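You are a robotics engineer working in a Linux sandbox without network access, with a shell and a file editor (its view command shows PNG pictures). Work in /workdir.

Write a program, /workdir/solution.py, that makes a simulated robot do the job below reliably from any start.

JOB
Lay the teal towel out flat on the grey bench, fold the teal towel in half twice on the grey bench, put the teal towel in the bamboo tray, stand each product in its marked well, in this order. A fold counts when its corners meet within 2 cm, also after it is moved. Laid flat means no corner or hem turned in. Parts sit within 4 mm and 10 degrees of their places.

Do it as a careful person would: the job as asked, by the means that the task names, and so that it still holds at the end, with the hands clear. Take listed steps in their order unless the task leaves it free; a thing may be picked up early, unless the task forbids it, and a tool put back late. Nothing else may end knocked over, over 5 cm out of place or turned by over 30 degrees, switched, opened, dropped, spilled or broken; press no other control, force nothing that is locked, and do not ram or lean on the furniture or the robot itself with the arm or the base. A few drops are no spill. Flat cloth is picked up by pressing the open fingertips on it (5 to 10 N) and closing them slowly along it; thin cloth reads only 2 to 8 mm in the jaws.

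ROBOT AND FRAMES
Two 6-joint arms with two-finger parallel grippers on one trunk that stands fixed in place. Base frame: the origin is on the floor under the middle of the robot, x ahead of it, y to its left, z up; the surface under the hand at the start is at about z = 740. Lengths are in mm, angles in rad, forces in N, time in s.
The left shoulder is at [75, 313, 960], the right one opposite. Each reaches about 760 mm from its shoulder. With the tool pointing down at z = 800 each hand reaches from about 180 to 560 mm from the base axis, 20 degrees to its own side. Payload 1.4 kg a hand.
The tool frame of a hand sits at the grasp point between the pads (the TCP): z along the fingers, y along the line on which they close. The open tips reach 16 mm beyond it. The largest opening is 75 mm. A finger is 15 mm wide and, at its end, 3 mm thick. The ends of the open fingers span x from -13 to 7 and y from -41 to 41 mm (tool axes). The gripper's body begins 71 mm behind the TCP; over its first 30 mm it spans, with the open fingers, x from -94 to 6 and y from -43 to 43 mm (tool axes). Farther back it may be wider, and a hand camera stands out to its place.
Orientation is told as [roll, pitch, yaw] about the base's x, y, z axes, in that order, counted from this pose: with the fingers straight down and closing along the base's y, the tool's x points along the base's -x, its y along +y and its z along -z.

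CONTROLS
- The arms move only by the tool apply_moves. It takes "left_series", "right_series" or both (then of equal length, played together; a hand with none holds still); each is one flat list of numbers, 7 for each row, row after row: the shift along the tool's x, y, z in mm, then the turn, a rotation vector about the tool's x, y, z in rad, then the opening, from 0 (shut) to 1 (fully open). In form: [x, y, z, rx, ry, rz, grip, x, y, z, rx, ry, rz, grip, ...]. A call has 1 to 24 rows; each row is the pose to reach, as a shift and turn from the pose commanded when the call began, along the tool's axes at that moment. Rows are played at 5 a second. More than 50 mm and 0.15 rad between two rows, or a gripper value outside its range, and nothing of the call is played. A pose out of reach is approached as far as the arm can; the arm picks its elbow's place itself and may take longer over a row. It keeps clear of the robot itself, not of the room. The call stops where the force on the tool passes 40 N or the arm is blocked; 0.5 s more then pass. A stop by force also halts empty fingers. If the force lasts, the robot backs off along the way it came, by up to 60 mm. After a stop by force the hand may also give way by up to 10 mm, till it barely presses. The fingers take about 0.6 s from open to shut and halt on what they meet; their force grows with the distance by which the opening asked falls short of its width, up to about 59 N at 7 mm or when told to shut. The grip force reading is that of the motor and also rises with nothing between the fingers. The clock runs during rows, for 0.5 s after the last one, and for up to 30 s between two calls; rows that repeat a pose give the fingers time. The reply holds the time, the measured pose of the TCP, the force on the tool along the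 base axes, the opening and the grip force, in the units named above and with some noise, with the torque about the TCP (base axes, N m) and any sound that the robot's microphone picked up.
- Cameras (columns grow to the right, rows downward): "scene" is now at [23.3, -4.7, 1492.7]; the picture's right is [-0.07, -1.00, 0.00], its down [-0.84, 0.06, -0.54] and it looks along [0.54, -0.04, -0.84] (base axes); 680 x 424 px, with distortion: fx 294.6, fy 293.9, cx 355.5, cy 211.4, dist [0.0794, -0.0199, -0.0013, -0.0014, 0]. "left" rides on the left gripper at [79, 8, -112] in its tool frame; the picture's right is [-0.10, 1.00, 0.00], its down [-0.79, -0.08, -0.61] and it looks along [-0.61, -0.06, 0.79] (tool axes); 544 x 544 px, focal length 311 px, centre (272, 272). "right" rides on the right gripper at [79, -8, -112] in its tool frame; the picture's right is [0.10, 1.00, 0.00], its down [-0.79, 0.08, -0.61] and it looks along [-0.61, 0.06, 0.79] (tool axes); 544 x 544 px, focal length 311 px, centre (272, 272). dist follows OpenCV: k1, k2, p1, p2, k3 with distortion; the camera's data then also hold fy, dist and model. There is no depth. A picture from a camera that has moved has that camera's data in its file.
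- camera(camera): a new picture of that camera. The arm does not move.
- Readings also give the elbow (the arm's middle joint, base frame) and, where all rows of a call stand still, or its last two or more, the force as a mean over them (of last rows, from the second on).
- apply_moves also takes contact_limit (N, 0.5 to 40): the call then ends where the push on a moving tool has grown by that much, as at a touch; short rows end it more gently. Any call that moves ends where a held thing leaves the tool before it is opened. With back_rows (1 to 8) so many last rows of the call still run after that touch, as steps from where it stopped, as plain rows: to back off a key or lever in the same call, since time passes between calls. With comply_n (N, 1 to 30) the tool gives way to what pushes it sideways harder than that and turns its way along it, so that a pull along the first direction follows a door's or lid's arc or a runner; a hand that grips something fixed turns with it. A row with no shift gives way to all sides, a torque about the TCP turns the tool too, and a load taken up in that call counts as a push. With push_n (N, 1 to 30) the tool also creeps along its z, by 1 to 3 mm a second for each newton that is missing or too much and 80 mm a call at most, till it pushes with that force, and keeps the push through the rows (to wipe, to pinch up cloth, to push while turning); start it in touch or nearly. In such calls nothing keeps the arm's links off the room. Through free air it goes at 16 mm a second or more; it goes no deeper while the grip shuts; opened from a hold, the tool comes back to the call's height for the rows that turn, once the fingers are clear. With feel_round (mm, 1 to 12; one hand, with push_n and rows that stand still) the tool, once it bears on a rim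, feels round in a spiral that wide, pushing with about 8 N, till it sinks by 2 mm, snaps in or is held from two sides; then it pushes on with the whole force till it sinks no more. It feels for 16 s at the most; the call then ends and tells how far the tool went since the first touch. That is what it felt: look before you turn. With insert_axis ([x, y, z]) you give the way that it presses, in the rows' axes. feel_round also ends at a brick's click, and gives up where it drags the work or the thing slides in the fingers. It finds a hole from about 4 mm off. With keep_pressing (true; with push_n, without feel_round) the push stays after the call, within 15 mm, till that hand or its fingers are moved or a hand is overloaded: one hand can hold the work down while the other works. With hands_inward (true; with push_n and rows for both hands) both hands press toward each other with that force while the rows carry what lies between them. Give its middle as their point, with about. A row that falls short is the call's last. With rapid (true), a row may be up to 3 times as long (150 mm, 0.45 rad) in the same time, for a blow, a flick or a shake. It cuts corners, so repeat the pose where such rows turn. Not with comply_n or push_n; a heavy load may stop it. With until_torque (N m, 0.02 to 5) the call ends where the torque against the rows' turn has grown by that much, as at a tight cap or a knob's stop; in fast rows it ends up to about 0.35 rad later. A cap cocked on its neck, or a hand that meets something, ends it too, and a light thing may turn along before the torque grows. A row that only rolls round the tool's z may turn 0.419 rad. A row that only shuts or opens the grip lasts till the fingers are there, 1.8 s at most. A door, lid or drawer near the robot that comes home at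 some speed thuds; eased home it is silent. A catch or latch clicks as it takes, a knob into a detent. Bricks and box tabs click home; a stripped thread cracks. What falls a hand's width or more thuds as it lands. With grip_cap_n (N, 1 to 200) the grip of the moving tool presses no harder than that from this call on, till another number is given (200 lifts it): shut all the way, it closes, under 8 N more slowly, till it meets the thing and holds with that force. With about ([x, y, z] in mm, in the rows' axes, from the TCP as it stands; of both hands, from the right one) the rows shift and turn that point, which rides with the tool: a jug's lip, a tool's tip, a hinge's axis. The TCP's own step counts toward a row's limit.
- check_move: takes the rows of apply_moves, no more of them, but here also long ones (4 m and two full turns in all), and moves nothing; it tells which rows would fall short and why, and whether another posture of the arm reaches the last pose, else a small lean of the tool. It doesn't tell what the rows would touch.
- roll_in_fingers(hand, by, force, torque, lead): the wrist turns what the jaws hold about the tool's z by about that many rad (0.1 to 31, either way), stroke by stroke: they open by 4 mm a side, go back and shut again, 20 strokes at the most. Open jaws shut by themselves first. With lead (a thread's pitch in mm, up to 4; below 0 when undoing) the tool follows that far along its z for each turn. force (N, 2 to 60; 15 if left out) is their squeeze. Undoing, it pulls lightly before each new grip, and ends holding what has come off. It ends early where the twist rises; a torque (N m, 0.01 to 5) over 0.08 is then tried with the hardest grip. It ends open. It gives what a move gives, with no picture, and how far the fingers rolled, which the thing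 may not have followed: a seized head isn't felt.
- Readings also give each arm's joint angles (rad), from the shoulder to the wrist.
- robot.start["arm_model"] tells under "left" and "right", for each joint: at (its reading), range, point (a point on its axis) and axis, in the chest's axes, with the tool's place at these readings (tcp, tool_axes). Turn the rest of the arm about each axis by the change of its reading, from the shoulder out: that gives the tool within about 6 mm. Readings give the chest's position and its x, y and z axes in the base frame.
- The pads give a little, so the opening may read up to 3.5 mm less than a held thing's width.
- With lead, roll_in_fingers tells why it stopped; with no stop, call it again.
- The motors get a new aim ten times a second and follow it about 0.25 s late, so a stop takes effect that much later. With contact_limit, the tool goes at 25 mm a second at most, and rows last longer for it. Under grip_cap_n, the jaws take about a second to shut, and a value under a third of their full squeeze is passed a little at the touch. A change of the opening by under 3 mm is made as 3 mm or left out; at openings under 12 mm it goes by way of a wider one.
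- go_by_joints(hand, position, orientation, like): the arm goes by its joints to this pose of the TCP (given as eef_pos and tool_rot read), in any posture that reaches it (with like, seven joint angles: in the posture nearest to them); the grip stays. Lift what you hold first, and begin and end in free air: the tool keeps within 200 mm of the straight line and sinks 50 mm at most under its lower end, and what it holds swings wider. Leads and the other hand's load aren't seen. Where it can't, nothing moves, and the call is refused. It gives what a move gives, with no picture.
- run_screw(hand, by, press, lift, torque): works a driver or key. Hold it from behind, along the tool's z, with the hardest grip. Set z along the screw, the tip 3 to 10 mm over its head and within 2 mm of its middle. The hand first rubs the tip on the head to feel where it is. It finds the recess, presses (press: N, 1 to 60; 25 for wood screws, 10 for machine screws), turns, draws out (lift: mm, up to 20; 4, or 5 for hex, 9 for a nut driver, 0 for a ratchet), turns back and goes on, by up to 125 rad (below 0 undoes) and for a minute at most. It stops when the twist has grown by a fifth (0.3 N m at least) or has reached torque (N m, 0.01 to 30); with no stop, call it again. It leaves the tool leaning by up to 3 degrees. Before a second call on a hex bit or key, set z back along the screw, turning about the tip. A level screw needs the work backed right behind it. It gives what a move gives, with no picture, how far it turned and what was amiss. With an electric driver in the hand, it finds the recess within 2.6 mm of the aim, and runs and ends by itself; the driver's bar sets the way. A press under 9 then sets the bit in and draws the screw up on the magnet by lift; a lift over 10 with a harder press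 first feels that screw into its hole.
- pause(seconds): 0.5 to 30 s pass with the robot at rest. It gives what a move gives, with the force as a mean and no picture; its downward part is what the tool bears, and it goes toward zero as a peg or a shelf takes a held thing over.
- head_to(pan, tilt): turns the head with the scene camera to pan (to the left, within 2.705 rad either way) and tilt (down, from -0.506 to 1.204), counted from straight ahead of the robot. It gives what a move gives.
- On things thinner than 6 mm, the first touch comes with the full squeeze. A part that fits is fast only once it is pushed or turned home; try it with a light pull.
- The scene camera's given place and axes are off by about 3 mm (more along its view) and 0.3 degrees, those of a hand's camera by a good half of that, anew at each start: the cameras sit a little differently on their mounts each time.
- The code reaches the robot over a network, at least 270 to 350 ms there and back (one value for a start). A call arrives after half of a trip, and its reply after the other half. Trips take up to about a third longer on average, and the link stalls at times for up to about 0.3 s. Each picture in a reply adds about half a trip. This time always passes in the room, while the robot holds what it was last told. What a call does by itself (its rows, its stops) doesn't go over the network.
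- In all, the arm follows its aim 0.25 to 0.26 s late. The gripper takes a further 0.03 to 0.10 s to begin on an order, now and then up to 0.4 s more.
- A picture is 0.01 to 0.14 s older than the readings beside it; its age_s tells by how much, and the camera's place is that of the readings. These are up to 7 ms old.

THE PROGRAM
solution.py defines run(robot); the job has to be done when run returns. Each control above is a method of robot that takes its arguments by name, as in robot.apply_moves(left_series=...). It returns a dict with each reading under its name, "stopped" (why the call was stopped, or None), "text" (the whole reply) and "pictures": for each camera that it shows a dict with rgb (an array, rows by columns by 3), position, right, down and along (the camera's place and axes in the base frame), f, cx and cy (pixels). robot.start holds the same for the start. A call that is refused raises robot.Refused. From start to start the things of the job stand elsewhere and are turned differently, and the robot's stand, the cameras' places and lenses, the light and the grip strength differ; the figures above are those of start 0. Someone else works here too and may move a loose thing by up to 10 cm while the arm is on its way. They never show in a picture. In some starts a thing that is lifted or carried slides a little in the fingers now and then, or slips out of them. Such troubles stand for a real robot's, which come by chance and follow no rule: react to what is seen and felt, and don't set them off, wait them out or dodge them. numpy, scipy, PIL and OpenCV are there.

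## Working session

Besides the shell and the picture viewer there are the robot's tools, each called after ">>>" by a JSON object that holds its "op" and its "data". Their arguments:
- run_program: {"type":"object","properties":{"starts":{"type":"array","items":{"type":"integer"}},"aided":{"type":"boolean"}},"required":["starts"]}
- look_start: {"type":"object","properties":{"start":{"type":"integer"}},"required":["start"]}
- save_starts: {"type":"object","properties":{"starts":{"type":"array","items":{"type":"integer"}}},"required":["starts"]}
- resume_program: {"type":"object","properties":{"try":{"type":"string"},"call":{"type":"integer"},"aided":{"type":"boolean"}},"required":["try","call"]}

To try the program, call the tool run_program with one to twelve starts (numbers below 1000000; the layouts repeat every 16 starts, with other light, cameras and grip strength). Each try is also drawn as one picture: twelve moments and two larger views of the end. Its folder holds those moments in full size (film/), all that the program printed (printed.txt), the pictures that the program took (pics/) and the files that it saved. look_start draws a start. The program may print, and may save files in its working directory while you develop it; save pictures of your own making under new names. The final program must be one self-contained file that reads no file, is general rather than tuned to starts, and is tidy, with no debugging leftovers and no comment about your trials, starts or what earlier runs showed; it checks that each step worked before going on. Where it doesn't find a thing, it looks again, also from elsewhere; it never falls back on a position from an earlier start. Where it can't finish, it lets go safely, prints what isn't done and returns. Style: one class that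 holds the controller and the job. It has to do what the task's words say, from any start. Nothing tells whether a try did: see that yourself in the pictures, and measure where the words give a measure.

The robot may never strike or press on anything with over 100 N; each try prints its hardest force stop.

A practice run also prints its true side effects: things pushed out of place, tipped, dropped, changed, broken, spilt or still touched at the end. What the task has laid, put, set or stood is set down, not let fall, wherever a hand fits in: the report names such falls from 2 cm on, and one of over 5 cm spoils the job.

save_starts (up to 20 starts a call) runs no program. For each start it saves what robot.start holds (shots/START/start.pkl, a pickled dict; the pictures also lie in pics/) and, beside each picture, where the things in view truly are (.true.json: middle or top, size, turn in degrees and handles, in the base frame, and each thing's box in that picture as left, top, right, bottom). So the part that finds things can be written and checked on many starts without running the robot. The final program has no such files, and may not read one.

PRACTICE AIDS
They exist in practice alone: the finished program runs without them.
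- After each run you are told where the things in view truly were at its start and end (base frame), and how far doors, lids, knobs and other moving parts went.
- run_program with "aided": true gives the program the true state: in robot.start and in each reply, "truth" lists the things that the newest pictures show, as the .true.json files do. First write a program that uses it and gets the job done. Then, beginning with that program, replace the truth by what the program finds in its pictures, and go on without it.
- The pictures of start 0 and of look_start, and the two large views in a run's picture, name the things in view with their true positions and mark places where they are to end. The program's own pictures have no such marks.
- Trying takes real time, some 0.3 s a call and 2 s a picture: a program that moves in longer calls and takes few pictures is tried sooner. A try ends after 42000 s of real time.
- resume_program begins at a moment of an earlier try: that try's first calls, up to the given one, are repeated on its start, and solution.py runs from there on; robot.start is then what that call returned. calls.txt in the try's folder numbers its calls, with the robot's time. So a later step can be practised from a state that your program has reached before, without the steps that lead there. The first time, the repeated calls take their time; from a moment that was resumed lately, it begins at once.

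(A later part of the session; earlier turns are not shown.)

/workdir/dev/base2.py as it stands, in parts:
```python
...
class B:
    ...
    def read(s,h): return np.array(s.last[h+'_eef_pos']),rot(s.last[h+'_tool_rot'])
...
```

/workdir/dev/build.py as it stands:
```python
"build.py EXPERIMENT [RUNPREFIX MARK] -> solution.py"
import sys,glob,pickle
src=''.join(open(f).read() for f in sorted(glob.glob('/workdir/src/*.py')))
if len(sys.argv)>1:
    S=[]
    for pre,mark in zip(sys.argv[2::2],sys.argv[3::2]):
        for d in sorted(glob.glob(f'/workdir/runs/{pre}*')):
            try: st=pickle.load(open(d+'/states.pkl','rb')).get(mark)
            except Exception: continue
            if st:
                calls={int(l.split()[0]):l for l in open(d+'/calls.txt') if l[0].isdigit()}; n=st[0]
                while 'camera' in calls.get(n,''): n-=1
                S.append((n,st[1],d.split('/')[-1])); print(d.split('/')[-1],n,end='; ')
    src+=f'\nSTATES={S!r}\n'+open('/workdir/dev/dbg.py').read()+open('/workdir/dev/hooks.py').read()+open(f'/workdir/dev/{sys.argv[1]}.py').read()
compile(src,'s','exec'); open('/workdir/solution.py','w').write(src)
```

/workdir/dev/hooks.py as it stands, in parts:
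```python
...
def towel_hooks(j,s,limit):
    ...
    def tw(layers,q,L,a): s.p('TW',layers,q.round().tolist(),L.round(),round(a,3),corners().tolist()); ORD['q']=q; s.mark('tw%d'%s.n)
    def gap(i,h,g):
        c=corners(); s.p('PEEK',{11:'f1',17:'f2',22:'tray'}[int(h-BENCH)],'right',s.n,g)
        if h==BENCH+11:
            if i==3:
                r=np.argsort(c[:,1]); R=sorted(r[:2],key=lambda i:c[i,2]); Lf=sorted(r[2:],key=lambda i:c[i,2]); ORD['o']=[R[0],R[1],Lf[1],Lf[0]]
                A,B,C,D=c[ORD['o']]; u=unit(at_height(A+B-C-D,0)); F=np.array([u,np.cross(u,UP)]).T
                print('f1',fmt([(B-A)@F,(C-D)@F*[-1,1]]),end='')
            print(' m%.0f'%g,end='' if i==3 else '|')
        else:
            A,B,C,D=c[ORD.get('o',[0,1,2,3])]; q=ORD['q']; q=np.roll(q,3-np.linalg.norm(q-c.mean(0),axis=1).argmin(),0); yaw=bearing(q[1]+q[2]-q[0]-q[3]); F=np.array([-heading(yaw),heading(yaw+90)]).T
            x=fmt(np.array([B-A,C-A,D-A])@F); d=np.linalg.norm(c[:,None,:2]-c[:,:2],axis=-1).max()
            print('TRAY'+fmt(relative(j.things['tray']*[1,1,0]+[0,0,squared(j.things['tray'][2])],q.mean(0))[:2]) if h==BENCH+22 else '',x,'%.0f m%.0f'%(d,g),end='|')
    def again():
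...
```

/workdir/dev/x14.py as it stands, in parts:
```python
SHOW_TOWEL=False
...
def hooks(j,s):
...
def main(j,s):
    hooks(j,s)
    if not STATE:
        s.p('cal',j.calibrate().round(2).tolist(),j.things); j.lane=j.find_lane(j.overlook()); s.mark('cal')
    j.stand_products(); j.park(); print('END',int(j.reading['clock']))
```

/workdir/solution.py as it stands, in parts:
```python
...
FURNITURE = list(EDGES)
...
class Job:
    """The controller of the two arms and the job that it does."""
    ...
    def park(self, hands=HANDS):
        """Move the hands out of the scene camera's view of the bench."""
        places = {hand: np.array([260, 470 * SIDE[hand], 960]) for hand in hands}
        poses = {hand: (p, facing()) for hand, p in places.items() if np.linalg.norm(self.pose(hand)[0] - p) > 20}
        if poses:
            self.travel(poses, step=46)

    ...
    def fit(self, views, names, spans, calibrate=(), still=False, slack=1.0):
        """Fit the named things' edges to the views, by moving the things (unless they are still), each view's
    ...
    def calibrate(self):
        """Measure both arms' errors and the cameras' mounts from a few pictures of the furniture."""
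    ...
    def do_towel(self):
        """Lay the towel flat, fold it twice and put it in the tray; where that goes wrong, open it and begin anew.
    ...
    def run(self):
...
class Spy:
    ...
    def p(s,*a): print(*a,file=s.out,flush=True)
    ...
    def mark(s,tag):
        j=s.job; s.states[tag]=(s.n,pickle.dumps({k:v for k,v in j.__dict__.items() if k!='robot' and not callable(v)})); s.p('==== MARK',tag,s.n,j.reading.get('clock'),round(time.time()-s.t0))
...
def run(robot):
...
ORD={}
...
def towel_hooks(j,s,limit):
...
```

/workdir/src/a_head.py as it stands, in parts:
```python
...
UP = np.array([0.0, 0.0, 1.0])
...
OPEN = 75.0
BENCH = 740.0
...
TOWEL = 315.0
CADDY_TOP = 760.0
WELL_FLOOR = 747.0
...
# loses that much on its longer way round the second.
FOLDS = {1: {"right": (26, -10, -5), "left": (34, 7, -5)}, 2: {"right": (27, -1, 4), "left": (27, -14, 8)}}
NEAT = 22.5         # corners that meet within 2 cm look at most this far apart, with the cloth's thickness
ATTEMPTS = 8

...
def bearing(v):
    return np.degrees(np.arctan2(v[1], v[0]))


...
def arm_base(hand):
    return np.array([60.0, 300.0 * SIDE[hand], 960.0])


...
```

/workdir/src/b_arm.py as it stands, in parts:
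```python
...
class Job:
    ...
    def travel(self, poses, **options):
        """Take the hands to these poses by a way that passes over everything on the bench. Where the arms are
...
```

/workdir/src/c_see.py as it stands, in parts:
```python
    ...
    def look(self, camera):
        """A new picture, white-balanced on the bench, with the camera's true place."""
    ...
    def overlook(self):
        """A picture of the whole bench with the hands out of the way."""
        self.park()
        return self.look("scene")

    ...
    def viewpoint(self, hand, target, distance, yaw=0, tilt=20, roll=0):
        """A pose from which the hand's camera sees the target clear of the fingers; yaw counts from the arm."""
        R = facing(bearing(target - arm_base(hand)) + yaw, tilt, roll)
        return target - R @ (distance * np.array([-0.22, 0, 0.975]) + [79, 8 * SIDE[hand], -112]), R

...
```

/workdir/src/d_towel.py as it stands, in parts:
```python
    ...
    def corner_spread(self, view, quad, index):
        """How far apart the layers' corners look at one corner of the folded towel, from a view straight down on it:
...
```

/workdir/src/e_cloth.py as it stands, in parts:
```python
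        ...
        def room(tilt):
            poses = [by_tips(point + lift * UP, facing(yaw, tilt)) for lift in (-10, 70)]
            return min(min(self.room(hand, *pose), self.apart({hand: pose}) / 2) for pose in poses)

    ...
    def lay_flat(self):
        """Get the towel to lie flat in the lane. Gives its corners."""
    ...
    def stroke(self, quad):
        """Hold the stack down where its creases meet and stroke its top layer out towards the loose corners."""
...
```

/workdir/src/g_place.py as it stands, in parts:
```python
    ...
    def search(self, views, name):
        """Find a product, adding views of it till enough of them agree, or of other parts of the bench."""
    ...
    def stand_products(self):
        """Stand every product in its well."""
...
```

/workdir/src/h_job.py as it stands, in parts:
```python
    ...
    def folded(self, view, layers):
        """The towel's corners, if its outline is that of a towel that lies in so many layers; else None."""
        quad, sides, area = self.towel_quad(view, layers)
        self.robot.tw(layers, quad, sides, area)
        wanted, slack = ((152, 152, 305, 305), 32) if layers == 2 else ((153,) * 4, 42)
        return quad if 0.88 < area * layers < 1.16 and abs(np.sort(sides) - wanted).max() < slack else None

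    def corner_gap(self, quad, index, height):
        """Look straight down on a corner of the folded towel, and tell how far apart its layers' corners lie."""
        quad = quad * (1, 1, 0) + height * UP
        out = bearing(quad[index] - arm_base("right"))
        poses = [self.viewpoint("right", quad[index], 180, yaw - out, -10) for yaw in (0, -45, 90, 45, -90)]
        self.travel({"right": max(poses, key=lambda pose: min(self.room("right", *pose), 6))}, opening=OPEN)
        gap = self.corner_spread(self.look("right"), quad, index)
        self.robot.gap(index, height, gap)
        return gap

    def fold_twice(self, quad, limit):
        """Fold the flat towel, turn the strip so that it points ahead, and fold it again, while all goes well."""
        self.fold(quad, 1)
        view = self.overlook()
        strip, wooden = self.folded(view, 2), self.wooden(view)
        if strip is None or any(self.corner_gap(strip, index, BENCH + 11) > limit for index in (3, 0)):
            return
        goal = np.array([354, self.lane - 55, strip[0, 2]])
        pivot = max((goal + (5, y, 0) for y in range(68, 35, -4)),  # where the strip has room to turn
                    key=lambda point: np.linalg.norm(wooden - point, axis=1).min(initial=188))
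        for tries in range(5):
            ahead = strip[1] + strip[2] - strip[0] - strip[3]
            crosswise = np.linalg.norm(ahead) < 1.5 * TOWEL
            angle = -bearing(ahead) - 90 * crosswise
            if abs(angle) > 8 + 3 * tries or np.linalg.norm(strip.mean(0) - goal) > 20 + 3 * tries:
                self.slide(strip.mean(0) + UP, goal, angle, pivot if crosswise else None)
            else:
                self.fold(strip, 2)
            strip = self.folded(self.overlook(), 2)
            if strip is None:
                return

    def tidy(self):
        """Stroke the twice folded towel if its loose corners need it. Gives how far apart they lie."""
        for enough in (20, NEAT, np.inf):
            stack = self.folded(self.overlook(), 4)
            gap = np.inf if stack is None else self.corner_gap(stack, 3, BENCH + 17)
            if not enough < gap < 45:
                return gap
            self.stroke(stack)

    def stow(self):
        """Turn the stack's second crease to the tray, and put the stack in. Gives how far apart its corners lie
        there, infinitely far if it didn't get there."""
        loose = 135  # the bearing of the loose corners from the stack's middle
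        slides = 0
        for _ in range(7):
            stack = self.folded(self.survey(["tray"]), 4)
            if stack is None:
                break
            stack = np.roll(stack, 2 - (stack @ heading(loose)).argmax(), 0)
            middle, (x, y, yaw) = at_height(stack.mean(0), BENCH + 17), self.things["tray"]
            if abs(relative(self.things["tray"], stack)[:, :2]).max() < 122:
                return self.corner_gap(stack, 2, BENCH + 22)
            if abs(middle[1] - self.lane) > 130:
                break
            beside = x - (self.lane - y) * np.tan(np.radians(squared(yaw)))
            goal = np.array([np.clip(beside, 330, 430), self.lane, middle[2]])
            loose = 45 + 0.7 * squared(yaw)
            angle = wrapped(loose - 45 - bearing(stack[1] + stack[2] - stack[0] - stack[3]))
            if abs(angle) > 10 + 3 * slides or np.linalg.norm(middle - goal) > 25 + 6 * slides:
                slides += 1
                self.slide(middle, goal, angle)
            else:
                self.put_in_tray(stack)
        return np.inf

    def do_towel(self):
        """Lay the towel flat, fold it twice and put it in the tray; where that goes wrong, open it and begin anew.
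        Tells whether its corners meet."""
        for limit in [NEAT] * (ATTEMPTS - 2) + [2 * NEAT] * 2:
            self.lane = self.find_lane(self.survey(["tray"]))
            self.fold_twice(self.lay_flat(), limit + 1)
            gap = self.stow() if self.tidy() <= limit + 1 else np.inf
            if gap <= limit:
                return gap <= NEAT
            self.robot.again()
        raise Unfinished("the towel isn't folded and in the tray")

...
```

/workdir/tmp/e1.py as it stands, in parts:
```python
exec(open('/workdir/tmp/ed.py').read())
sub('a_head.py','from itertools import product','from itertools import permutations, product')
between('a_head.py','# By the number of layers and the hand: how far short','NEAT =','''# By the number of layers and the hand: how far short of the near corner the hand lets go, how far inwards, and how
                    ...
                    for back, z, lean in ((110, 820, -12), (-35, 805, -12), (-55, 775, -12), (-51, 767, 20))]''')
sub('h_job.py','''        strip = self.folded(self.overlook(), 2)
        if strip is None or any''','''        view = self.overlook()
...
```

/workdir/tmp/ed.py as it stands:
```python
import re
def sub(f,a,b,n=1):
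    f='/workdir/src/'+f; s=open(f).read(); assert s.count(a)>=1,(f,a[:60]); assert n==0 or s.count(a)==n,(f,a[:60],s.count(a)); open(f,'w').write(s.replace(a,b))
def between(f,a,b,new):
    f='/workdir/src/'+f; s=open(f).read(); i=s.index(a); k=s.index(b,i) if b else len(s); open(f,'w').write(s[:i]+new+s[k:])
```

```bash
cd /workdir && python3 - <<'E'
exec(open('/workdir/tmp/ed.py').read())
between('h_job.py','    def corner_gap','    def fold_twice','''    def corner_gap(self, quad, index, layers, floor=BENCH):
        """Look straight down on a corner of the folded towel, and tell how far apart its layers' corners lie."""
        quad = quad * (1, 1, 0) + (floor + 5 + 3 * layers) * UP
        out = bearing(quad[index] - arm_base("right"))
        poses = [self.viewpoint("right", quad[index], 180, yaw - out, -10) for yaw in (0, -45, 90, 45, -90)]
        self.travel({"right": max(poses, key=lambda pose: min(self.room("right", *pose), 6))}, opening=OPEN)
        spread = self.corner_spread(self.look("right"), quad, index)
        # A flap that overhangs hides the lowest corner, but it makes the stack longer.
        hidden = 2 * np.linalg.norm(quad[index] - quad[index - 1]) - spread - (TOWEL - 23) if layers == 4 else 0
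        self.robot.gap(index, quad[0, 2], spread * (1 - 0.04 * layers), hidden)
        return max(spread * (1 - 0.04 * layers), hidden)  # the layers' thickness makes them look farther apart

''')
sub('h_job.py','self.corner_gap(strip, index, BENCH + 11)','self.corner_gap(strip, index, 2)')
between('h_job.py','    def tidy','    def stow','''    def tidy(self):
        """Stroke the twice folded towel if its loose corners need it. Gives how far apart they lie."""
        for enough in (14, np.inf):
            stack = self.folded(self.overlook(), 4)
            gap = np.inf if stack is None else self.corner_gap(stack, 3, 4)
            if not enough < gap < 34:
                break
            self.stroke(stack)
        return gap

''')
sub('h_job.py','self.corner_gap(stack, 2, BENCH + 22)','self.corner_gap(stack, 2, 4, TRAY_FLOOR)')
sub('h_job.py','self.fold_twice(self.lay_flat(), limit + 1)','self.fold_twice(self.lay_flat(), limit)')
sub('h_job.py','self.tidy() <= limit + 1','self.tidy() <= limit')
sub('a_head.py','CADDY_TOP = 760.0','TRAY_FLOOR = 745.0\nCADDY_TOP = 760.0')
sub('a_head.py',"NEAT = 22.5         # corners that meet within 2 cm look at most this far apart, with the cloth's thickness\nATTEMPTS = 8","NEAT = 19.5         # corners that look no farther apart than this meet within 2 cm\nATTEMPTS = 12")
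sub('a_head.py','{1: {"right": (26, -10, -5), "left": (34, 7, -5)}','{1: {"right": (26, -8, -5), "left": (36, 5, -5)}')
s=open('/workdir/dev/hooks.py').read()
s=s.replace("def gap(i,h,g):","def gap(i,h,g,hid=0):").replace("'%.0f m%.0f'%(d,g)","'%.0f m%.0f h%.0f'%(d,g,hid)").replace("int(h-BENCH)]","round(h-BENCH)]")
open('/workdir/dev/hooks.py','w').write(s)
E
grep -n "self.robot\.\(p\|note\|found\|done\|tw\|gap\|again\|held\|hung\)(" src/*.py | cut -c1-190; cat dev/x14.py
```

```text
src/e_cloth.py:143:        self.robot.held(first)
src/e_cloth.py:149:            self.robot.hung(second)
src/e_cloth.py:154:                self.robot.held(second)
src/e_cloth.py:245:            self.robot.p('FLAT', round(area, 3), sides.round(), quad[[0, 3], :2].round().tolist())
src/e_cloth.py:358:                if hand in moved: self.robot.p('W', hand, ends[hand], None, (self.tips(hand) - ends[hand]).round(), np.round(holding[hand]))
src/g_place.py:53:            self.robot.p('RECAL', self.fit(views, FURNITURE, (14, 8, 5, 3, 2, 2), ["left"]).round(2).tolist())
src/g_place.py:60:            self.robot.found(name, pose, scores)
src/g_place.py:86:        self.robot.p('SIGHT', name, pose - guess, round(score, 2))
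src/g_place.py:145:        self.robot.p('HELD', in_tool((p, R), self.products[name]) - held, round(score, 2))
src/g_place.py:164:            self.robot.note(name, seen_p + seen_R @ foot - well, seen_R @ held[3:], held, 0, view["slack"])
src/g_place.py:183:                self.robot.note(name)
src/g_place.py:186:                self.robot.p('DEPTH', depth)
src/g_place.py:202:        self.robot.p('PLAN', name, clear, spin, tilt)
src/g_place.py:209:        self.robot.done(name, tilt, known)
src/h_job.py:7:        self.robot.tw(layers, quad, sides, area)
src/h_job.py:20:        self.robot.gap(index, quad[0, 2], spread * (1 - 0.04 * layers), hidden)
src/h_job.py:90:            self.robot.again()
SHOW_TOWEL=False
def tru(s,name):
    t=next(t for k,t in s.truth.items() if 'small '+name in k); c=s.truth['facial caddy']
    return np.array(t['centre'])-placed([*c['centre'][:2],c['yaw']],(*WELLS[name][:2],CADDY_TOP+SHAPES[name][1]/2)),t['tilt']
def hooks(j,s):
    def note(name,off=None,axis=None,held=None,share=None,slack=None):
        t,tilt=tru(s,name)
        if off is None: s.p('PLUNGE',t,tilt); s.__dict__['tries']=s.__dict__.get('tries',0)+1; return
        mid=off+SHAPES[name][1]/2*(axis-UP)
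        s.p('NOTE',name,'foot',off,'true',t,'ERR',mid-t,'tilt',round(np.degrees(np.arccos(min(1,axis[2]))),1),tilt,'held',held[:3],round(share,2),slack[:3],np.degrees(slack[3:]),j.things['caddy'])
    def found(name,pose,scores):
        t=next(t for k,t in s.truth.items() if 'small '+name in k)
        s.p('FOUND',name,pose[:3]-t['centre'],round(np.degrees(np.arccos(pose[5]))),t['tilt'],scores.round(2).tolist())
    def done(name,tilt,ok):
        t,a=tru(s,name); good=abs(t[2]+14)<2 and a<5
        print(name[:2],s.__dict__.pop('tries',0),*([] if ok and good else [ok,t.round(),a]),end='|'); s.mark('done '+name)
        if j.reading['clock']>700: raise RuntimeError('long')
    s.__dict__.update(note=note,found=found,done=done)
def main(j,s):
    hooks(j,s)
    if not STATE:
        s.p('cal',j.calibrate().round(2).tolist(),j.things); j.lane=j.find_lane(j.overlook()); s.mark('cal')
    j.stand_products(); j.park(); print('END',int(j.reading['clock']))
```

```bash
cd /workdir && cat src/d_wares.py src/f_wares.py src/g_place.py
```

```text
    # -------------------------------------------------------------- seeing the products
    # A product's pose is six numbers: its middle, and its axis from foot to cap.

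    def likeness(self, view, name, blur):
        """A map of the view's edges (by their doubled angle) and of how much it has the colour of a product's cap."""
        if blur not in view:
            smooth = cv2.GaussianBlur(np.log(view["rgb"] + 0.1).astype("f4"), (0, 0), 0.8)
            smooth += smooth - smooth.mean(2, keepdims=True)  # steps in colour count double
            gx, gy = (cv2.Sobel(smooth, -1, i, 1 - i) / 8 for i in (1, 0))
            tensor = np.dstack([(gx * gx - gy * gy).sum(2), (2 * gx * gy).sum(2)])
            tensor /= (np.linalg.norm(tensor, axis=2, keepdims=True) + 0.02 ** 2) ** 0.8
            view[blur] = cv2.GaussianBlur(tensor * cv2.erode(view["clear"], None)[..., None], (0, 0), blur)
        off = np.linalg.norm(chroma(view["rgb"]) - chroma(SHAPES[name][3]), axis=2)
        colour = view["clear"] * (view["rgb"].max(2) > 0.3) / (1 + (off / 0.2) ** 4)
        return np.dstack([view[blur], cv2.GaussianBlur(colour, (0, 0), blur)]).astype("f4")

    def product_scores(self, view, likeness, name, poses):
        """How well a view bears out each of these poses of a product."""
        points, directions, faces, inside = product_model(name)
        middles, axes = poses[:, :3], unit(poses[:, 3:])
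        towards = unit(view["eye"] - middles)
        across = unit(np.cross(towards, axes))
        frames = np.stack([across, np.cross(axes, across), axes], 1)
        pixels, ahead, within = (project(view, middles[:, None] + own @ frames)
                                 for own in (points, points + 0.5 * directions, inside))
        dx, dy = np.moveaxis(ahead - pixels, -1, 0)
        length = np.hypot(dx, dy) + 1e-6
        edges = sample(likeness, pixels)
        strength = (edges[..., 0] * (dy * dy - dx * dx) - edges[..., 1] * 2 * dx * dy) / length ** 2
        weights = length * (faces * (towards * axes).sum(1, keepdims=True) >= 0)
        return (strength * weights).sum(1) / weights.sum(1) * (0.1 + sample(likeness, within)[..., 2].mean(1))

    def surface(self, points):
        """The height of the caddy or the bench under these points."""
        own = relative(self.things["caddy"], points)
        return np.where((abs(own[:, :2]) < (100, 65)).all(1), CADDY_TOP, BENCH)

    def product_prior(self, name, poses):
        """How likely these poses of a product are in themselves: it is mostly upright, and never sunk in wood."""
        rise = unit(poses[:, 3:])[:, 2]
        in_well = (rise > 0.995) & (np.linalg.norm(poses[:, :3] - self.seat(name)[:3], axis=1) < 6)
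        return np.where(in_well, 1.5 + (name in self.stood),
                        (underside(name, poses) > self.surface(poses[:, :3]) - 8) * (1 + 0.3 * (rise > 0.85)))

    def fit_product(self, views, name, poses, spreads):
        """From these first guesses, the product's pose that fits the views best, and its score in each view. The
        spreads are the sizes of the changes to try, round by round."""
        chance = np.random.default_rng(0)
        for spread in spreads:
            maps = [self.likeness(view, name, max(0.5, spread * (0.3 if view["camera"] == "scene" else 0.9)))
                    for view in views]
            for _ in range(3):
                scores = np.array([self.product_scores(view, likeness, name, poses)
                                   for view, likeness in zip(views, maps)])
                order = np.argsort(-scores.sum(0) * self.product_prior(name, poses))
                best, score = poses[order[0]], scores[:, order[0]]
                cells = np.round(poses[order[:3000], :3] / (2 * spread))
                poses = poses[order[np.sort(np.unique(cells, axis=0, return_index=True)[1])[:int(6 + 10 * spread)]]]
                changes = chance.normal(0, spread, (len(poses) * 60, 6)) * np.repeat([1, 0.04], 3)
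                changes[::3, 3:] = 0
                poses = np.r_[poses, np.tile(poses, (60, 1)) + changes * chance.uniform(0.2, 1, (len(changes), 1))]
        return np.r_[best[:3], unit(best[3:])], score

    def find_product(self, views, name):
        """Search the bench for a product that stands or lies; gives its pose and its score in each view."""
        radius, height = SHAPES[name][:2]
        spots = ground(240, 800, -200, 600, 0, 5).reshape(-1, 3)
        spots[:, 2] = self.surface(spots)
        guesses = np.array([np.c_[spots + middle * UP, np.tile(axis, (len(spots), 1))] for middle, axis in
                            [(6 + height / 2, UP)] + [(3 + radius, heading(angle)) for angle in range(0, 360, 20)]])
        caps = guesses[..., :3] + (height / 2 - 4) * guesses[..., 3:]
        cues = np.array([sample(self.likeness(view, name, 4), project(view, caps)) for view in views])
        cue = (cues[..., 2] * np.linalg.norm(cues[..., :2], axis=-1) ** 0.5).sum(0)
        guesses = guesses.reshape(-1, 6)[np.argsort(-cue.ravel())[:20000]]
        known = [self.seat(name), self.products.get(name, guesses[0])]
        return self.fit_product(views, name, np.r_[known, guesses], (4, 2.5, 1.2))

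    def refine_product(self, view, name, guess, freedom):
        """Fit a product's outline to a view; the rows of freedom are the likely changes of the guessed pose.
        Gives the pose and how well its sides, its foot and its cap match."""
        amounts = np.zeros(len(freedom))
        for span in (6, 4, 3, 2, 2):
            pose = guess + amounts @ freedom
            points, normals, parts = product_outline(name, pose, view["eye"])
            spots = project(view, points)
            push = np.stack([project(view, points + 0.01 * d) - spots for d in np.eye(3)], 1) / 0.01
            across = unit((normals[..., None] * push).sum(1))
            pixels, strength, visible = self.trace(view, spots, across, span)
            colours = sample(view["rgb"], np.array([pixels - 3 * across, pixels + 3 * across]))
            inside, outside = np.linalg.norm(chroma(colours) - chroma(SHAPES[name][3]), axis=2)
            strength *= (parts != 1) | (inside < outside + 0.12)  # the foot has the cap's colour
            error, push = ((spots - pixels) * across).sum(1), (push * across[:, None]).sum(2)
            jacobian = np.c_[push, push * ((points - pose[:3]) @ pose[3:])[:, None]] @ freedom.T
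            weight = (strength > 0) * (1 + (error / (0.5 * span)) ** 2) ** -2 / (0.6 * span) ** 2
            amounts -= np.linalg.solve(np.eye(len(freedom)) + jacobian.T @ (jacobian * weight[:, None]),
                                       amounts + jacobian.T @ (weight * error))
        pose = guess + amounts @ freedom
        matches = np.bincount(parts, np.tanh(4 * strength) / (1 + error ** 2), 3)
        shares = (matches + 1) / (np.bincount(parts, visible, 3) + 3)
        return np.r_[pose[:3], unit(pose[3:])], (shares + 0.05).prod() ** (1 / 3) - 0.05

    def see_product(self, view, name, guess, freedom, reach, cost):
        """The best outline fit from first guesses within reach of this one: across it, along it and in depth.
        Each mm that a fit lies off the guess costs it so much of its score."""
        ray = unit(guess[:3] - view["eye"])
        across = unit(np.cross(guess[3:], ray))
        axes = np.c_[[across, np.cross(ray, across), ray], np.zeros((3, 3))]
        fits = [self.refine_product(view, name, guess + shift @ axes, freedom)
                for shift in product(*(range(-size, size + 1, 4) for size in reach))]
        return max(((pose, score - cost * np.linalg.norm(pose - guess)) for pose, score in fits), key=lambda f: f[1])

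    def hide_products(self, view, before=None):
        """Leave out the parts of a view that the products cover: all of them, or those that stand before one."""
        rim = np.array([heading(angle) for angle in range(0, 360, 30)])
        distances = {name: np.linalg.norm((pose[:3] - view["eye"])[:2]) for name, pose in self.products.items()}
        for name, pose in self.products.items():
            radius, height = SHAPES[name][:2]
            points = np.r_[(radius + 2) * rim - height / 2 * UP, (radius + 2) * rim + (height / 2 + 2) * UP]
            points = pose[:3] + points @ swing(UP, pose[3:]).T
            ahead = ((points - view["eye"]) @ view["axes"][:, 2]).min() > 10
            if ahead and distances[name] < distances.get(before, np.inf):
                cv2.fillConvexPoly(view["clear"], cv2.convexHull(project(view, points).astype("i4")), 0)

    def see_caddy(self, view):
        """Fit the caddy to a close view, in which the products hide a part of it. Tells whether it was found."""
        start, clear = self.things["caddy"], view["clear"].copy()
        self.hide_products(view)
        for shift in sorted(product(range(-12, 13, 6), repeat=2), key=np.linalg.norm):
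            self.things["caddy"], view["slack"] = start + [*shift, 0], np.zeros(6)
            self.aim_camera(view)
            if self.fit([view], ["caddy"], (8, 8, 5, 3, 2), slack=3)[0] > 0.6:
                break
            self.things["caddy"] = start
        view["clear"] = clear
        return self.things["caddy"] is not start

    # -------------------------------------------------------------- planning for the products

    def seat(self, name):
        """The pose of a product that stands in its well."""
        return np.r_[placed(self.things["caddy"], (*WELLS[name][:2], WELL_FLOOR + SHAPES[name][1] / 2)), UP]

    def seated(self, name):
        off = self.products[name] - self.seat(name)
        return np.hypot(*off[:2]) < 7 and off[2] < 8 and np.linalg.norm(off[3:]) < 0.15

    def grasp(self, name, pose, spin, tilt):
        """The hand's pose on a product, tilted against the product's axis and spun about it."""
        radius, height = SHAPES[name][:2]
        towards = bearing(pose[3:] if pose[5] < 0.7 else pose[:3] - arm_base("left"))
        R = swing(UP, pose[3:]) @ facing(towards + spin, tilt)
        p = pose[:3] + (max(32, height - 30) - height / 2) * pose[3:]
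        lowest = p[2] + (hand_balls(2 * radius + 18)[:12, :3] @ R[2]).min()
        return p + max(0, max(BENCH, underside(name, pose)) + 4 - lowest) * UP, R

    def clearances(self, name, pose, tilts, others):
        """For each tilt and spin of the hand on a product: how clear it is of each of the other (name, pose) and,
        last, of the furniture and the arm's own limits. Beyond 15 mm the plainer grasp is the better one."""
        table = np.full((len(tilts), len(SPINS), len(others) + 1), -99.0)
        balls = hand_balls(2 * SHAPES[name][0] + 18)
        for (i, tilt), (k, spin) in product(enumerate(tilts), enumerate(SPINS)):
            p, R = self.grasp(name, pose, spin, tilt)
            if arm_joints("left", p, R)[3] < -8 or abs(R[2, 1]) > np.hypot(*pose[3:5]) * pose[5] + 0.05:
                continue
            points = balls[:, :3] @ R.T + p
            outside = abs(relative(self.things["caddy"], points - BENCH * UP)) - (100, 65, CADDY_TOP - BENCH)
            distances = []
            for other, other_pose in others:
                along = (points - other_pose[:3]) @ other_pose[3:]
                across = np.linalg.norm(points - other_pose[:3] - along[:, None] * other_pose[3:], axis=1)
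                distances.append(np.hypot((abs(along) - SHAPES[other][1] / 2).clip(0),
                                          (across - SHAPES[other][0]).clip(0)) + 99 * (other == name))
            distances.append(np.minimum(np.linalg.norm(outside.clip(0), axis=1), points[:, 2] - BENCH - 8)
                             + 15 * (np.arange(len(balls)) < 24))  # the fingers' ends have to get close
            clear = (np.array(distances) - balls[:, 3]).min(1)
            table[i, k] = np.minimum(clear, min(15, 1.5 * self.room("left", p, R))) - (1 - R[0, 0] ** 2) - abs(tilt) / 30
        return table

    def plan(self, names):
        """The next of these products to take, in the order that keeps the hand clearest to the end: that clearance,
        the product, and the grasp's spin and tilt."""
        others = [(name, pose) for name in SHAPES for pose in (self.products[name], self.seat(name))]
        tables = {name: [self.clearances(name, pose, TILTS, others) for pose in (self.products[name], self.seat(name))]
                  for name in names}

        @cache
        def best(waiting):
            there = [*((name in names and name not in waiting) == bool(i % 2) for i, (name, _) in enumerate(others)), True]
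            options = []
            for name in waiting:
                pick, place = (table[..., there].min(2) for table in tables[name])
                clear = np.minimum(pick.max(1), place.max(1))
                rest = best(waiting - {name})[0] if len(waiting) > 1 else 0
                options.append((np.exp(-clear.max() / 4) + rest, clear.max(), name,
                                SPINS[pick[clear.argmax()].argmax()], TILTS[clear.argmax()]))
            return min(options)

        return best(frozenset(names))[1:]

    def destination(self, name, tilt, direct):
        """The pose in which a product held at this tilt is put down, the hand's orientation there, and whether that
        is directly in its well. If not, it is a free spot from which the product can be taken anew."""
        def clear(pose, tilts):
            return self.clearances(name, pose, tilts, list(self.products.items())).min(2)

        radius, height = SHAPES[name][:2]
        pose = self.seat(name)
        direct = direct and clear(pose, [tilt]).max() > TIGHT - 3
        if not direct:
            spot = max(((x, self.lane + y) for x in (380, 450) for y in (70, 10)), key=lambda spot: min(
                120, *(np.linalg.norm(other[:2] - spot) for other in self.products.values())))
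            onward = clear(pose, TILTS).max(1)
            poses = [np.r_[spot, BENCH + radius, heading(angle)] for angle in range(0, 360, 30)]
            pose = max([np.r_[spot, BENCH + height / 2, UP]] + poses, key=lambda pose: min(
                clear(pose, [tilt]).max(), np.minimum(clear(pose, TILTS).max(1), onward).max()))
        return pose, self.grasp(name, pose, SPINS[clear(pose, [tilt]).argmax()], tilt)[1], direct

    # -------------------------------------------------------------- handling the products

    def view_from(self, target, index):
        """The left hand camera's picture of a target from one of three sides."""
        far = np.linalg.norm((target - arm_base("left"))[:2]) > 480
        self.travel({"left": self.viewpoint("left", target, *(FAR_VIEWS if far else NEAR_VIEWS)[index])}, opening=OPEN)
        return self.look("left")

    def search(self, views, name):
        """Find a product, adding views of it till enough of them agree, or of other parts of the bench."""
        places = [(420, 420), (420, 130), (620, 420), (400, -80), (620, 0), (300, 300)]
        aimed = 0
        while True:
            pose, scores = self.find_product(views, name)
            agreeing = (scores[1:] > 0.12).sum()
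            if agreeing >= 2 - (name in self.stood) + (pose[5] < 0.99) or aimed == 5 or not places:
                return pose, scores
            likely = agreeing or aimed < 1 + 2 * (name in self.stood)
            views.append(self.view_from(pose[:3] if likely else at_height(places.pop(0), CADDY_TOP), aimed % 3))
            aimed += bool(likely)

    def survey_products(self):
        """Find the caddy and the products, each product in two pictures of the left hand's camera if possible."""
        views = [self.survey(["caddy"])]
        loose = [self.products[name] if self.products else self.find_product(views, name)[0]
                 for name in SHAPES if name not in self.stood]
        if loose:
            views += [self.view_from(np.median(loose, 0)[:3], i) for i in range(3)]
        for i in range(3):
            views.append(self.view_from(at_height(self.things["caddy"], CADDY_TOP), i))
            if self.products:
                self.see_caddy(views[-1])
        if not self.products:
            self.robot.p('RECAL', self.fit(views, FURNITURE, (14, 8, 5, 3, 2, 2), ["left"]).round(2).tolist())
        for name in SHAPES:
            pose, scores = self.search(views, name)
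            self.products[name] = righted(pose)
            self.stood.discard(name)
            if self.seated(name) and scores[1:].max() > 0.12:
                self.stood.add(name)
            self.robot.found(name, pose, scores)

    def lower(self, point, goal, tolerance):
        """Bring a point that rides with the left hand down to a goal. Friction holds the joints back alike whenever
        they arrive from above, so each correction is a new descent. Tells whether nothing was in the way."""
        for _ in range(5):
            p, R = self.pose("left")
            error = goal - p - R @ point
            if np.linalg.norm(error * [1, 1, 0.25]) < tolerance:
                break
            if np.linalg.norm(self.aim("left")[0] - p) > 18 or not self.move(
                    {"left": [self.aim("left", error + 18 * UP), self.aim("left", error)]}, step=10):
                return False
        return True

    def sight(self, name, reach):
        """Correct the pose of the product that is about to be taken. Tells whether it is there and leans as thought."""
        view, guess = self.look("left"), self.products[name]
        self.hide_products(view, name)
        freedom = np.diag([5, 5, 1.5 + 3.5 * guess[5], 0.1, 0.1, 0.02])
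        pose, score = self.see_product(view, name, guess, freedom[:3 if guess[5] == 1 else 6], (reach, reach, 4), 0.011)
        if score < 0.45 and reach > 4:  # it may lean more than it seemed to
            near = guess + np.random.default_rng(0).normal(size=(3000, 6)) @ freedom * 1.2
            other = self.refine_product(view, name, self.fit_product([view], name, near, (2.5, 1.2))[0], freedom)
            if other[1] > max(0.5, score + 0.15):
                pose, score = other
        self.robot.p('SIGHT', name, pose - guess, round(score, 2))
        if score > 0.27:
            self.products[name] = righted(pose)
        return score > 0.27 and np.linalg.norm(pose[3:] - guess[3:]) < 0.15

    def grips(self, name):
        """Whether the fingers are shut on the product's body."""
        return self.holds("left") and abs(self.gap("left") + 1.2 - 2 * SHAPES[name][0]) < 3

    def pick(self, name, spin, tilt):
        """Take a product and lift it. Gives its pose in the tool's frame, or None if the hand stays empty."""
        radius, height = SHAPES[name][:2]
        p, R = self.grasp(name, self.products[name], spin, tilt)
        above = self.products[name][2] + max(radius, height / 2 * self.products[name][5]) - p[2] + 25
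        if not self.travel({"left": (p + above * UP, R)}, opening=2 * radius + 18):
            return None
        if not self.sight(name, 12) or self.seated(name):
            return None
        p, R = self.grasp(name, self.products[name], spin, tilt)
        self.move({"left": [(p + (above - 4) * UP, R)]}, rest=0)
        for check in (True, False):
            if not self.lower(np.zeros(3), p, 1.8) or check and not self.sight(name, 4):
                return None
            p = self.grasp(name, self.products[name], spin, tilt)[0]
        self.play({"left": [(*self.aim("left"), 0)] * 4}, grip_cap_n=GRIP)
        held = in_tool(self.pose("left"), self.products[name]) * [1, 0, 1, 1, 0, 1]
        self.taken_at = self.aim("left")
        if self.grips(name):
            self.shift(["left"], 60 * UP, step=12)
        if self.grips(name):
            return held
        self.set_down(self.taken_at)
        return None

    def set_down(self, pose):
        """Lower the left hand towards a pose till what it holds comes to rest, and let go."""
        if self.holds("left"):
            p, R = pose
            if np.linalg.norm((self.aim("left")[0] - p)[:2]) > 8:
                self.travel({"left": (p + 65 * UP, R)}, step=30)
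            while p[2] - 10 < self.aim("left")[0][2] > self.pose("left")[0][2] - 9:
                if not self.shift(["left"], -6 * UP, step=3):
                    break
        self.set_opening(["left"], min(OPEN, self.gap("left") + 19))

    def see_held(self, view, name, held):
        """How a product lies in the fingers now, in the tool's frame; it may have slid or swung in them."""
        p, R = view["tool"]
        self.products[name] = in_base((p, R), held)
        self.hide_products(view, name)
        fits = [(self.products[name], 0.33)]
        for angle in (0, 0.12, -0.12, 0.25, -0.25):
            guess = in_base((p, turn(angle * R[:, 1]) @ R), held)
            pivot = np.r_[np.cross(R[:, 1], guess[:3] - p), np.cross(R[:, 1], guess[3:])]
            freedom = np.r_[np.c_[R.T * [[4], [1.5], [4]], np.zeros((3, 3))], [pivot * (0.05 if angle else 0.015)],
                            [np.r_[0, 0, 0, R[:, 1] * 0.03]]]
            pose, score = self.see_product(view, name, guess, freedom, (0, 20, 8), 0.005)
            fits.append((pose, score - 0.8 * np.linalg.norm(pose[3:] @ R - held[3:])))
        self.products[name], score = max(fits, key=lambda fit: fit[1])
        self.robot.p('HELD', in_tool((p, R), self.products[name]) - held, round(score, 2))
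        return in_tool((p, R), self.products[name])

    def approach(self, name, held, aside):
        """Bring the held product to just above its well, by the camera. Gives its pose in the tool's frame and the
        point that its foot is aimed at, or None for that if something has changed and it has to begin again."""
        for above in (20, 3):
            view = self.look("left")
            before, held = held, self.see_held(view, name, held)
            if not self.see_caddy(view):
                self.survey(["caddy"])
                return held, None
            if np.linalg.norm(held[3:] - before[3:]) > 0.06:
                return held, None
            if above == 3 and np.linalg.norm(held - before) < 3:
                held = (held + before) / 2
            foot = held[:3] - SHAPES[name][1] / 2 * held[3:]
            (p, R), (seen_p, seen_R) = self.pose("left"), view["tool"]
            well = at_height(self.seat(name), CADDY_TOP)
            self.robot.note(name, seen_p + seen_R @ foot - well, seen_R @ held[3:], held, 0, view["slack"])
            well += p + R @ foot - seen_p - seen_R @ foot + placed((0, 0, bearing(-R[:, 0])), (*aside, 0))
            if not self.lower(foot, well + above * UP, 0.6 if above == 3 else 2.5):
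                return held, None
        return held, well

    def place(self, name, held):
        """Stand the held product in its well, or else set it down elsewhere. Tells whether it is in the well."""
        for aside in NUDGES + (None,):
            pose, R, direct = self.destination(name, np.degrees(np.arctan2(-held[3], -held[5])), bool(aside))
            R = swing(R @ held[3:], pose[3:]) @ R
            if not direct:
                self.taken_at = pose[:3] - R @ held[:3], R
                break
            self.travel({"left": (pose[:3] - R @ held[:3] + 58 * UP, R)}, step=30)
            if not self.grips(name):
                break
            held, well = self.approach(name, held, aside)
            if well is not None:
                self.robot.note(name)
                self.shift(["left"], -20 * UP, step=3)
                depth = well[2] - underside(name, in_base(self.pose("left"), held))
                self.robot.p('DEPTH', depth)
                if depth > 8 and self.grips(name):
                    self.set_opening(["left"], 2 * SHAPES[name][0] + 18)
                    self.products[name] = self.seat(name)
                    self.stood.add(name)
                    return True
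        self.set_down(self.taken_at)
        self.products[name] = in_base(self.taken_at, held)
        return False

    def stand(self, waiting):
        """Take one of the waiting products to its well. Gives its name, and whether all is still as it was seen."""
        clear, name, spin, tilt = self.plan(waiting)
        if clear < TIGHT:
            table = self.clearances(name, self.products[name], ANY_TILTS, list(self.products.items())).min(2)
            clear, tilt, spin = table.max(), ANY_TILTS[table.max(1).argmax()], SPINS[table.max(0).argmax()]
        self.robot.p('PLAN', name, clear, spin, tilt)
        if clear < TIGHT - 10:
            return name, False
        axis = self.products[name][3:]
        held = self.pick(name, spin, tilt)
        known = np.linalg.norm(self.products[name][3:] - axis) > 0.15 if held is None else self.place(name, held)
        self.shift(["left"], 70 * UP, step=15)
        self.robot.done(name, tilt, known)
        return name, known

    def stand_products(self):
        """Stand every product in its well."""
        tries, known = dict.fromkeys(SHAPES, 0), False
        while True:
            if not known or len(self.stood) == len(SHAPES):
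                self.survey_products()
            missing = [name for name in SHAPES if name not in self.stood]
            if not missing:
                return
            if min(tries[name] for name in missing) >= 8:
                raise Unfinished("not in its well: " + ", ".join(missing))
            name, known = self.stand([name for name in missing if tries[name] < min(map(tries.get, missing)) + 3])
            tries[name] += 1
```

```bash
cd /workdir && python3 - <<'E'
exec(open('/workdir/tmp/ed.py').read())
sub('g_place.py','''            self.robot.p('RECAL', self.fit(views, FURNITURE, (14, 8, 5, 3, 2, 2), ["left"]).round(2).tolist())
''','''            self.fit(views, FURNITURE, (14, 8, 5, 3, 2, 2), ["left"])
''')
s=open('/workdir/dev/x14.py').read()
s=s[s.index('def tru'):s.index('def main')].replace("        if j.reading['clock']>700: raise RuntimeError('long')\n","        if j.reading['clock']>ORD['t']+700: raise RuntimeError('long')\n")
open('/workdir/dev/x28.py','w').write(s+'''def main(j,s):
    global SHOW_TOWEL
    towel_hooks(j,s,620); hooks(j,s)
    j.calibrate(); s.mark('cal')
    try: print(j.do_towel(),int(j.reading['clock']),end=' ')
    except RuntimeError: print('LONG',end=' ')
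    s.mark('stowed'); SHOW_TOWEL=False; ORD['t']=j.reading['clock']
    j.stand_products(); j.park(); print('END',int(j.reading['clock']))
''')
open('/workdir/dev/final.py','w').write('''"final.py [OUT] -> the program without the debugging calls"
import glob,re,sys
src=''.join(open(f).read() for f in sorted(glob.glob('/workdir/src/*.py')))
src=''.join(l for l in src.splitlines(True) if not re.search(r'self\\.robot\\.(p|note|found|done|tw|gap|again|held|hung)\\(',l))
src=src.rstrip('\\n')+'\\n\\n\\ndef run(robot):\\n    Job(robot).run()\\n'
compile(src,'s','exec'); open(sys.argv[1] if len(sys.argv)>1 else '/workdir/solution.py','w').write(src)
print(len(src.splitlines()),'lines; long:',[i+1 for i,l in enumerate(src.splitlines()) if len(l)>120])
''')
E
python3 dev/final.py tmp/final.py && python3 dev/build.py x28 && echo OK
```

```text
1812 lines; long: [581, 1459, 1471]
OK
```

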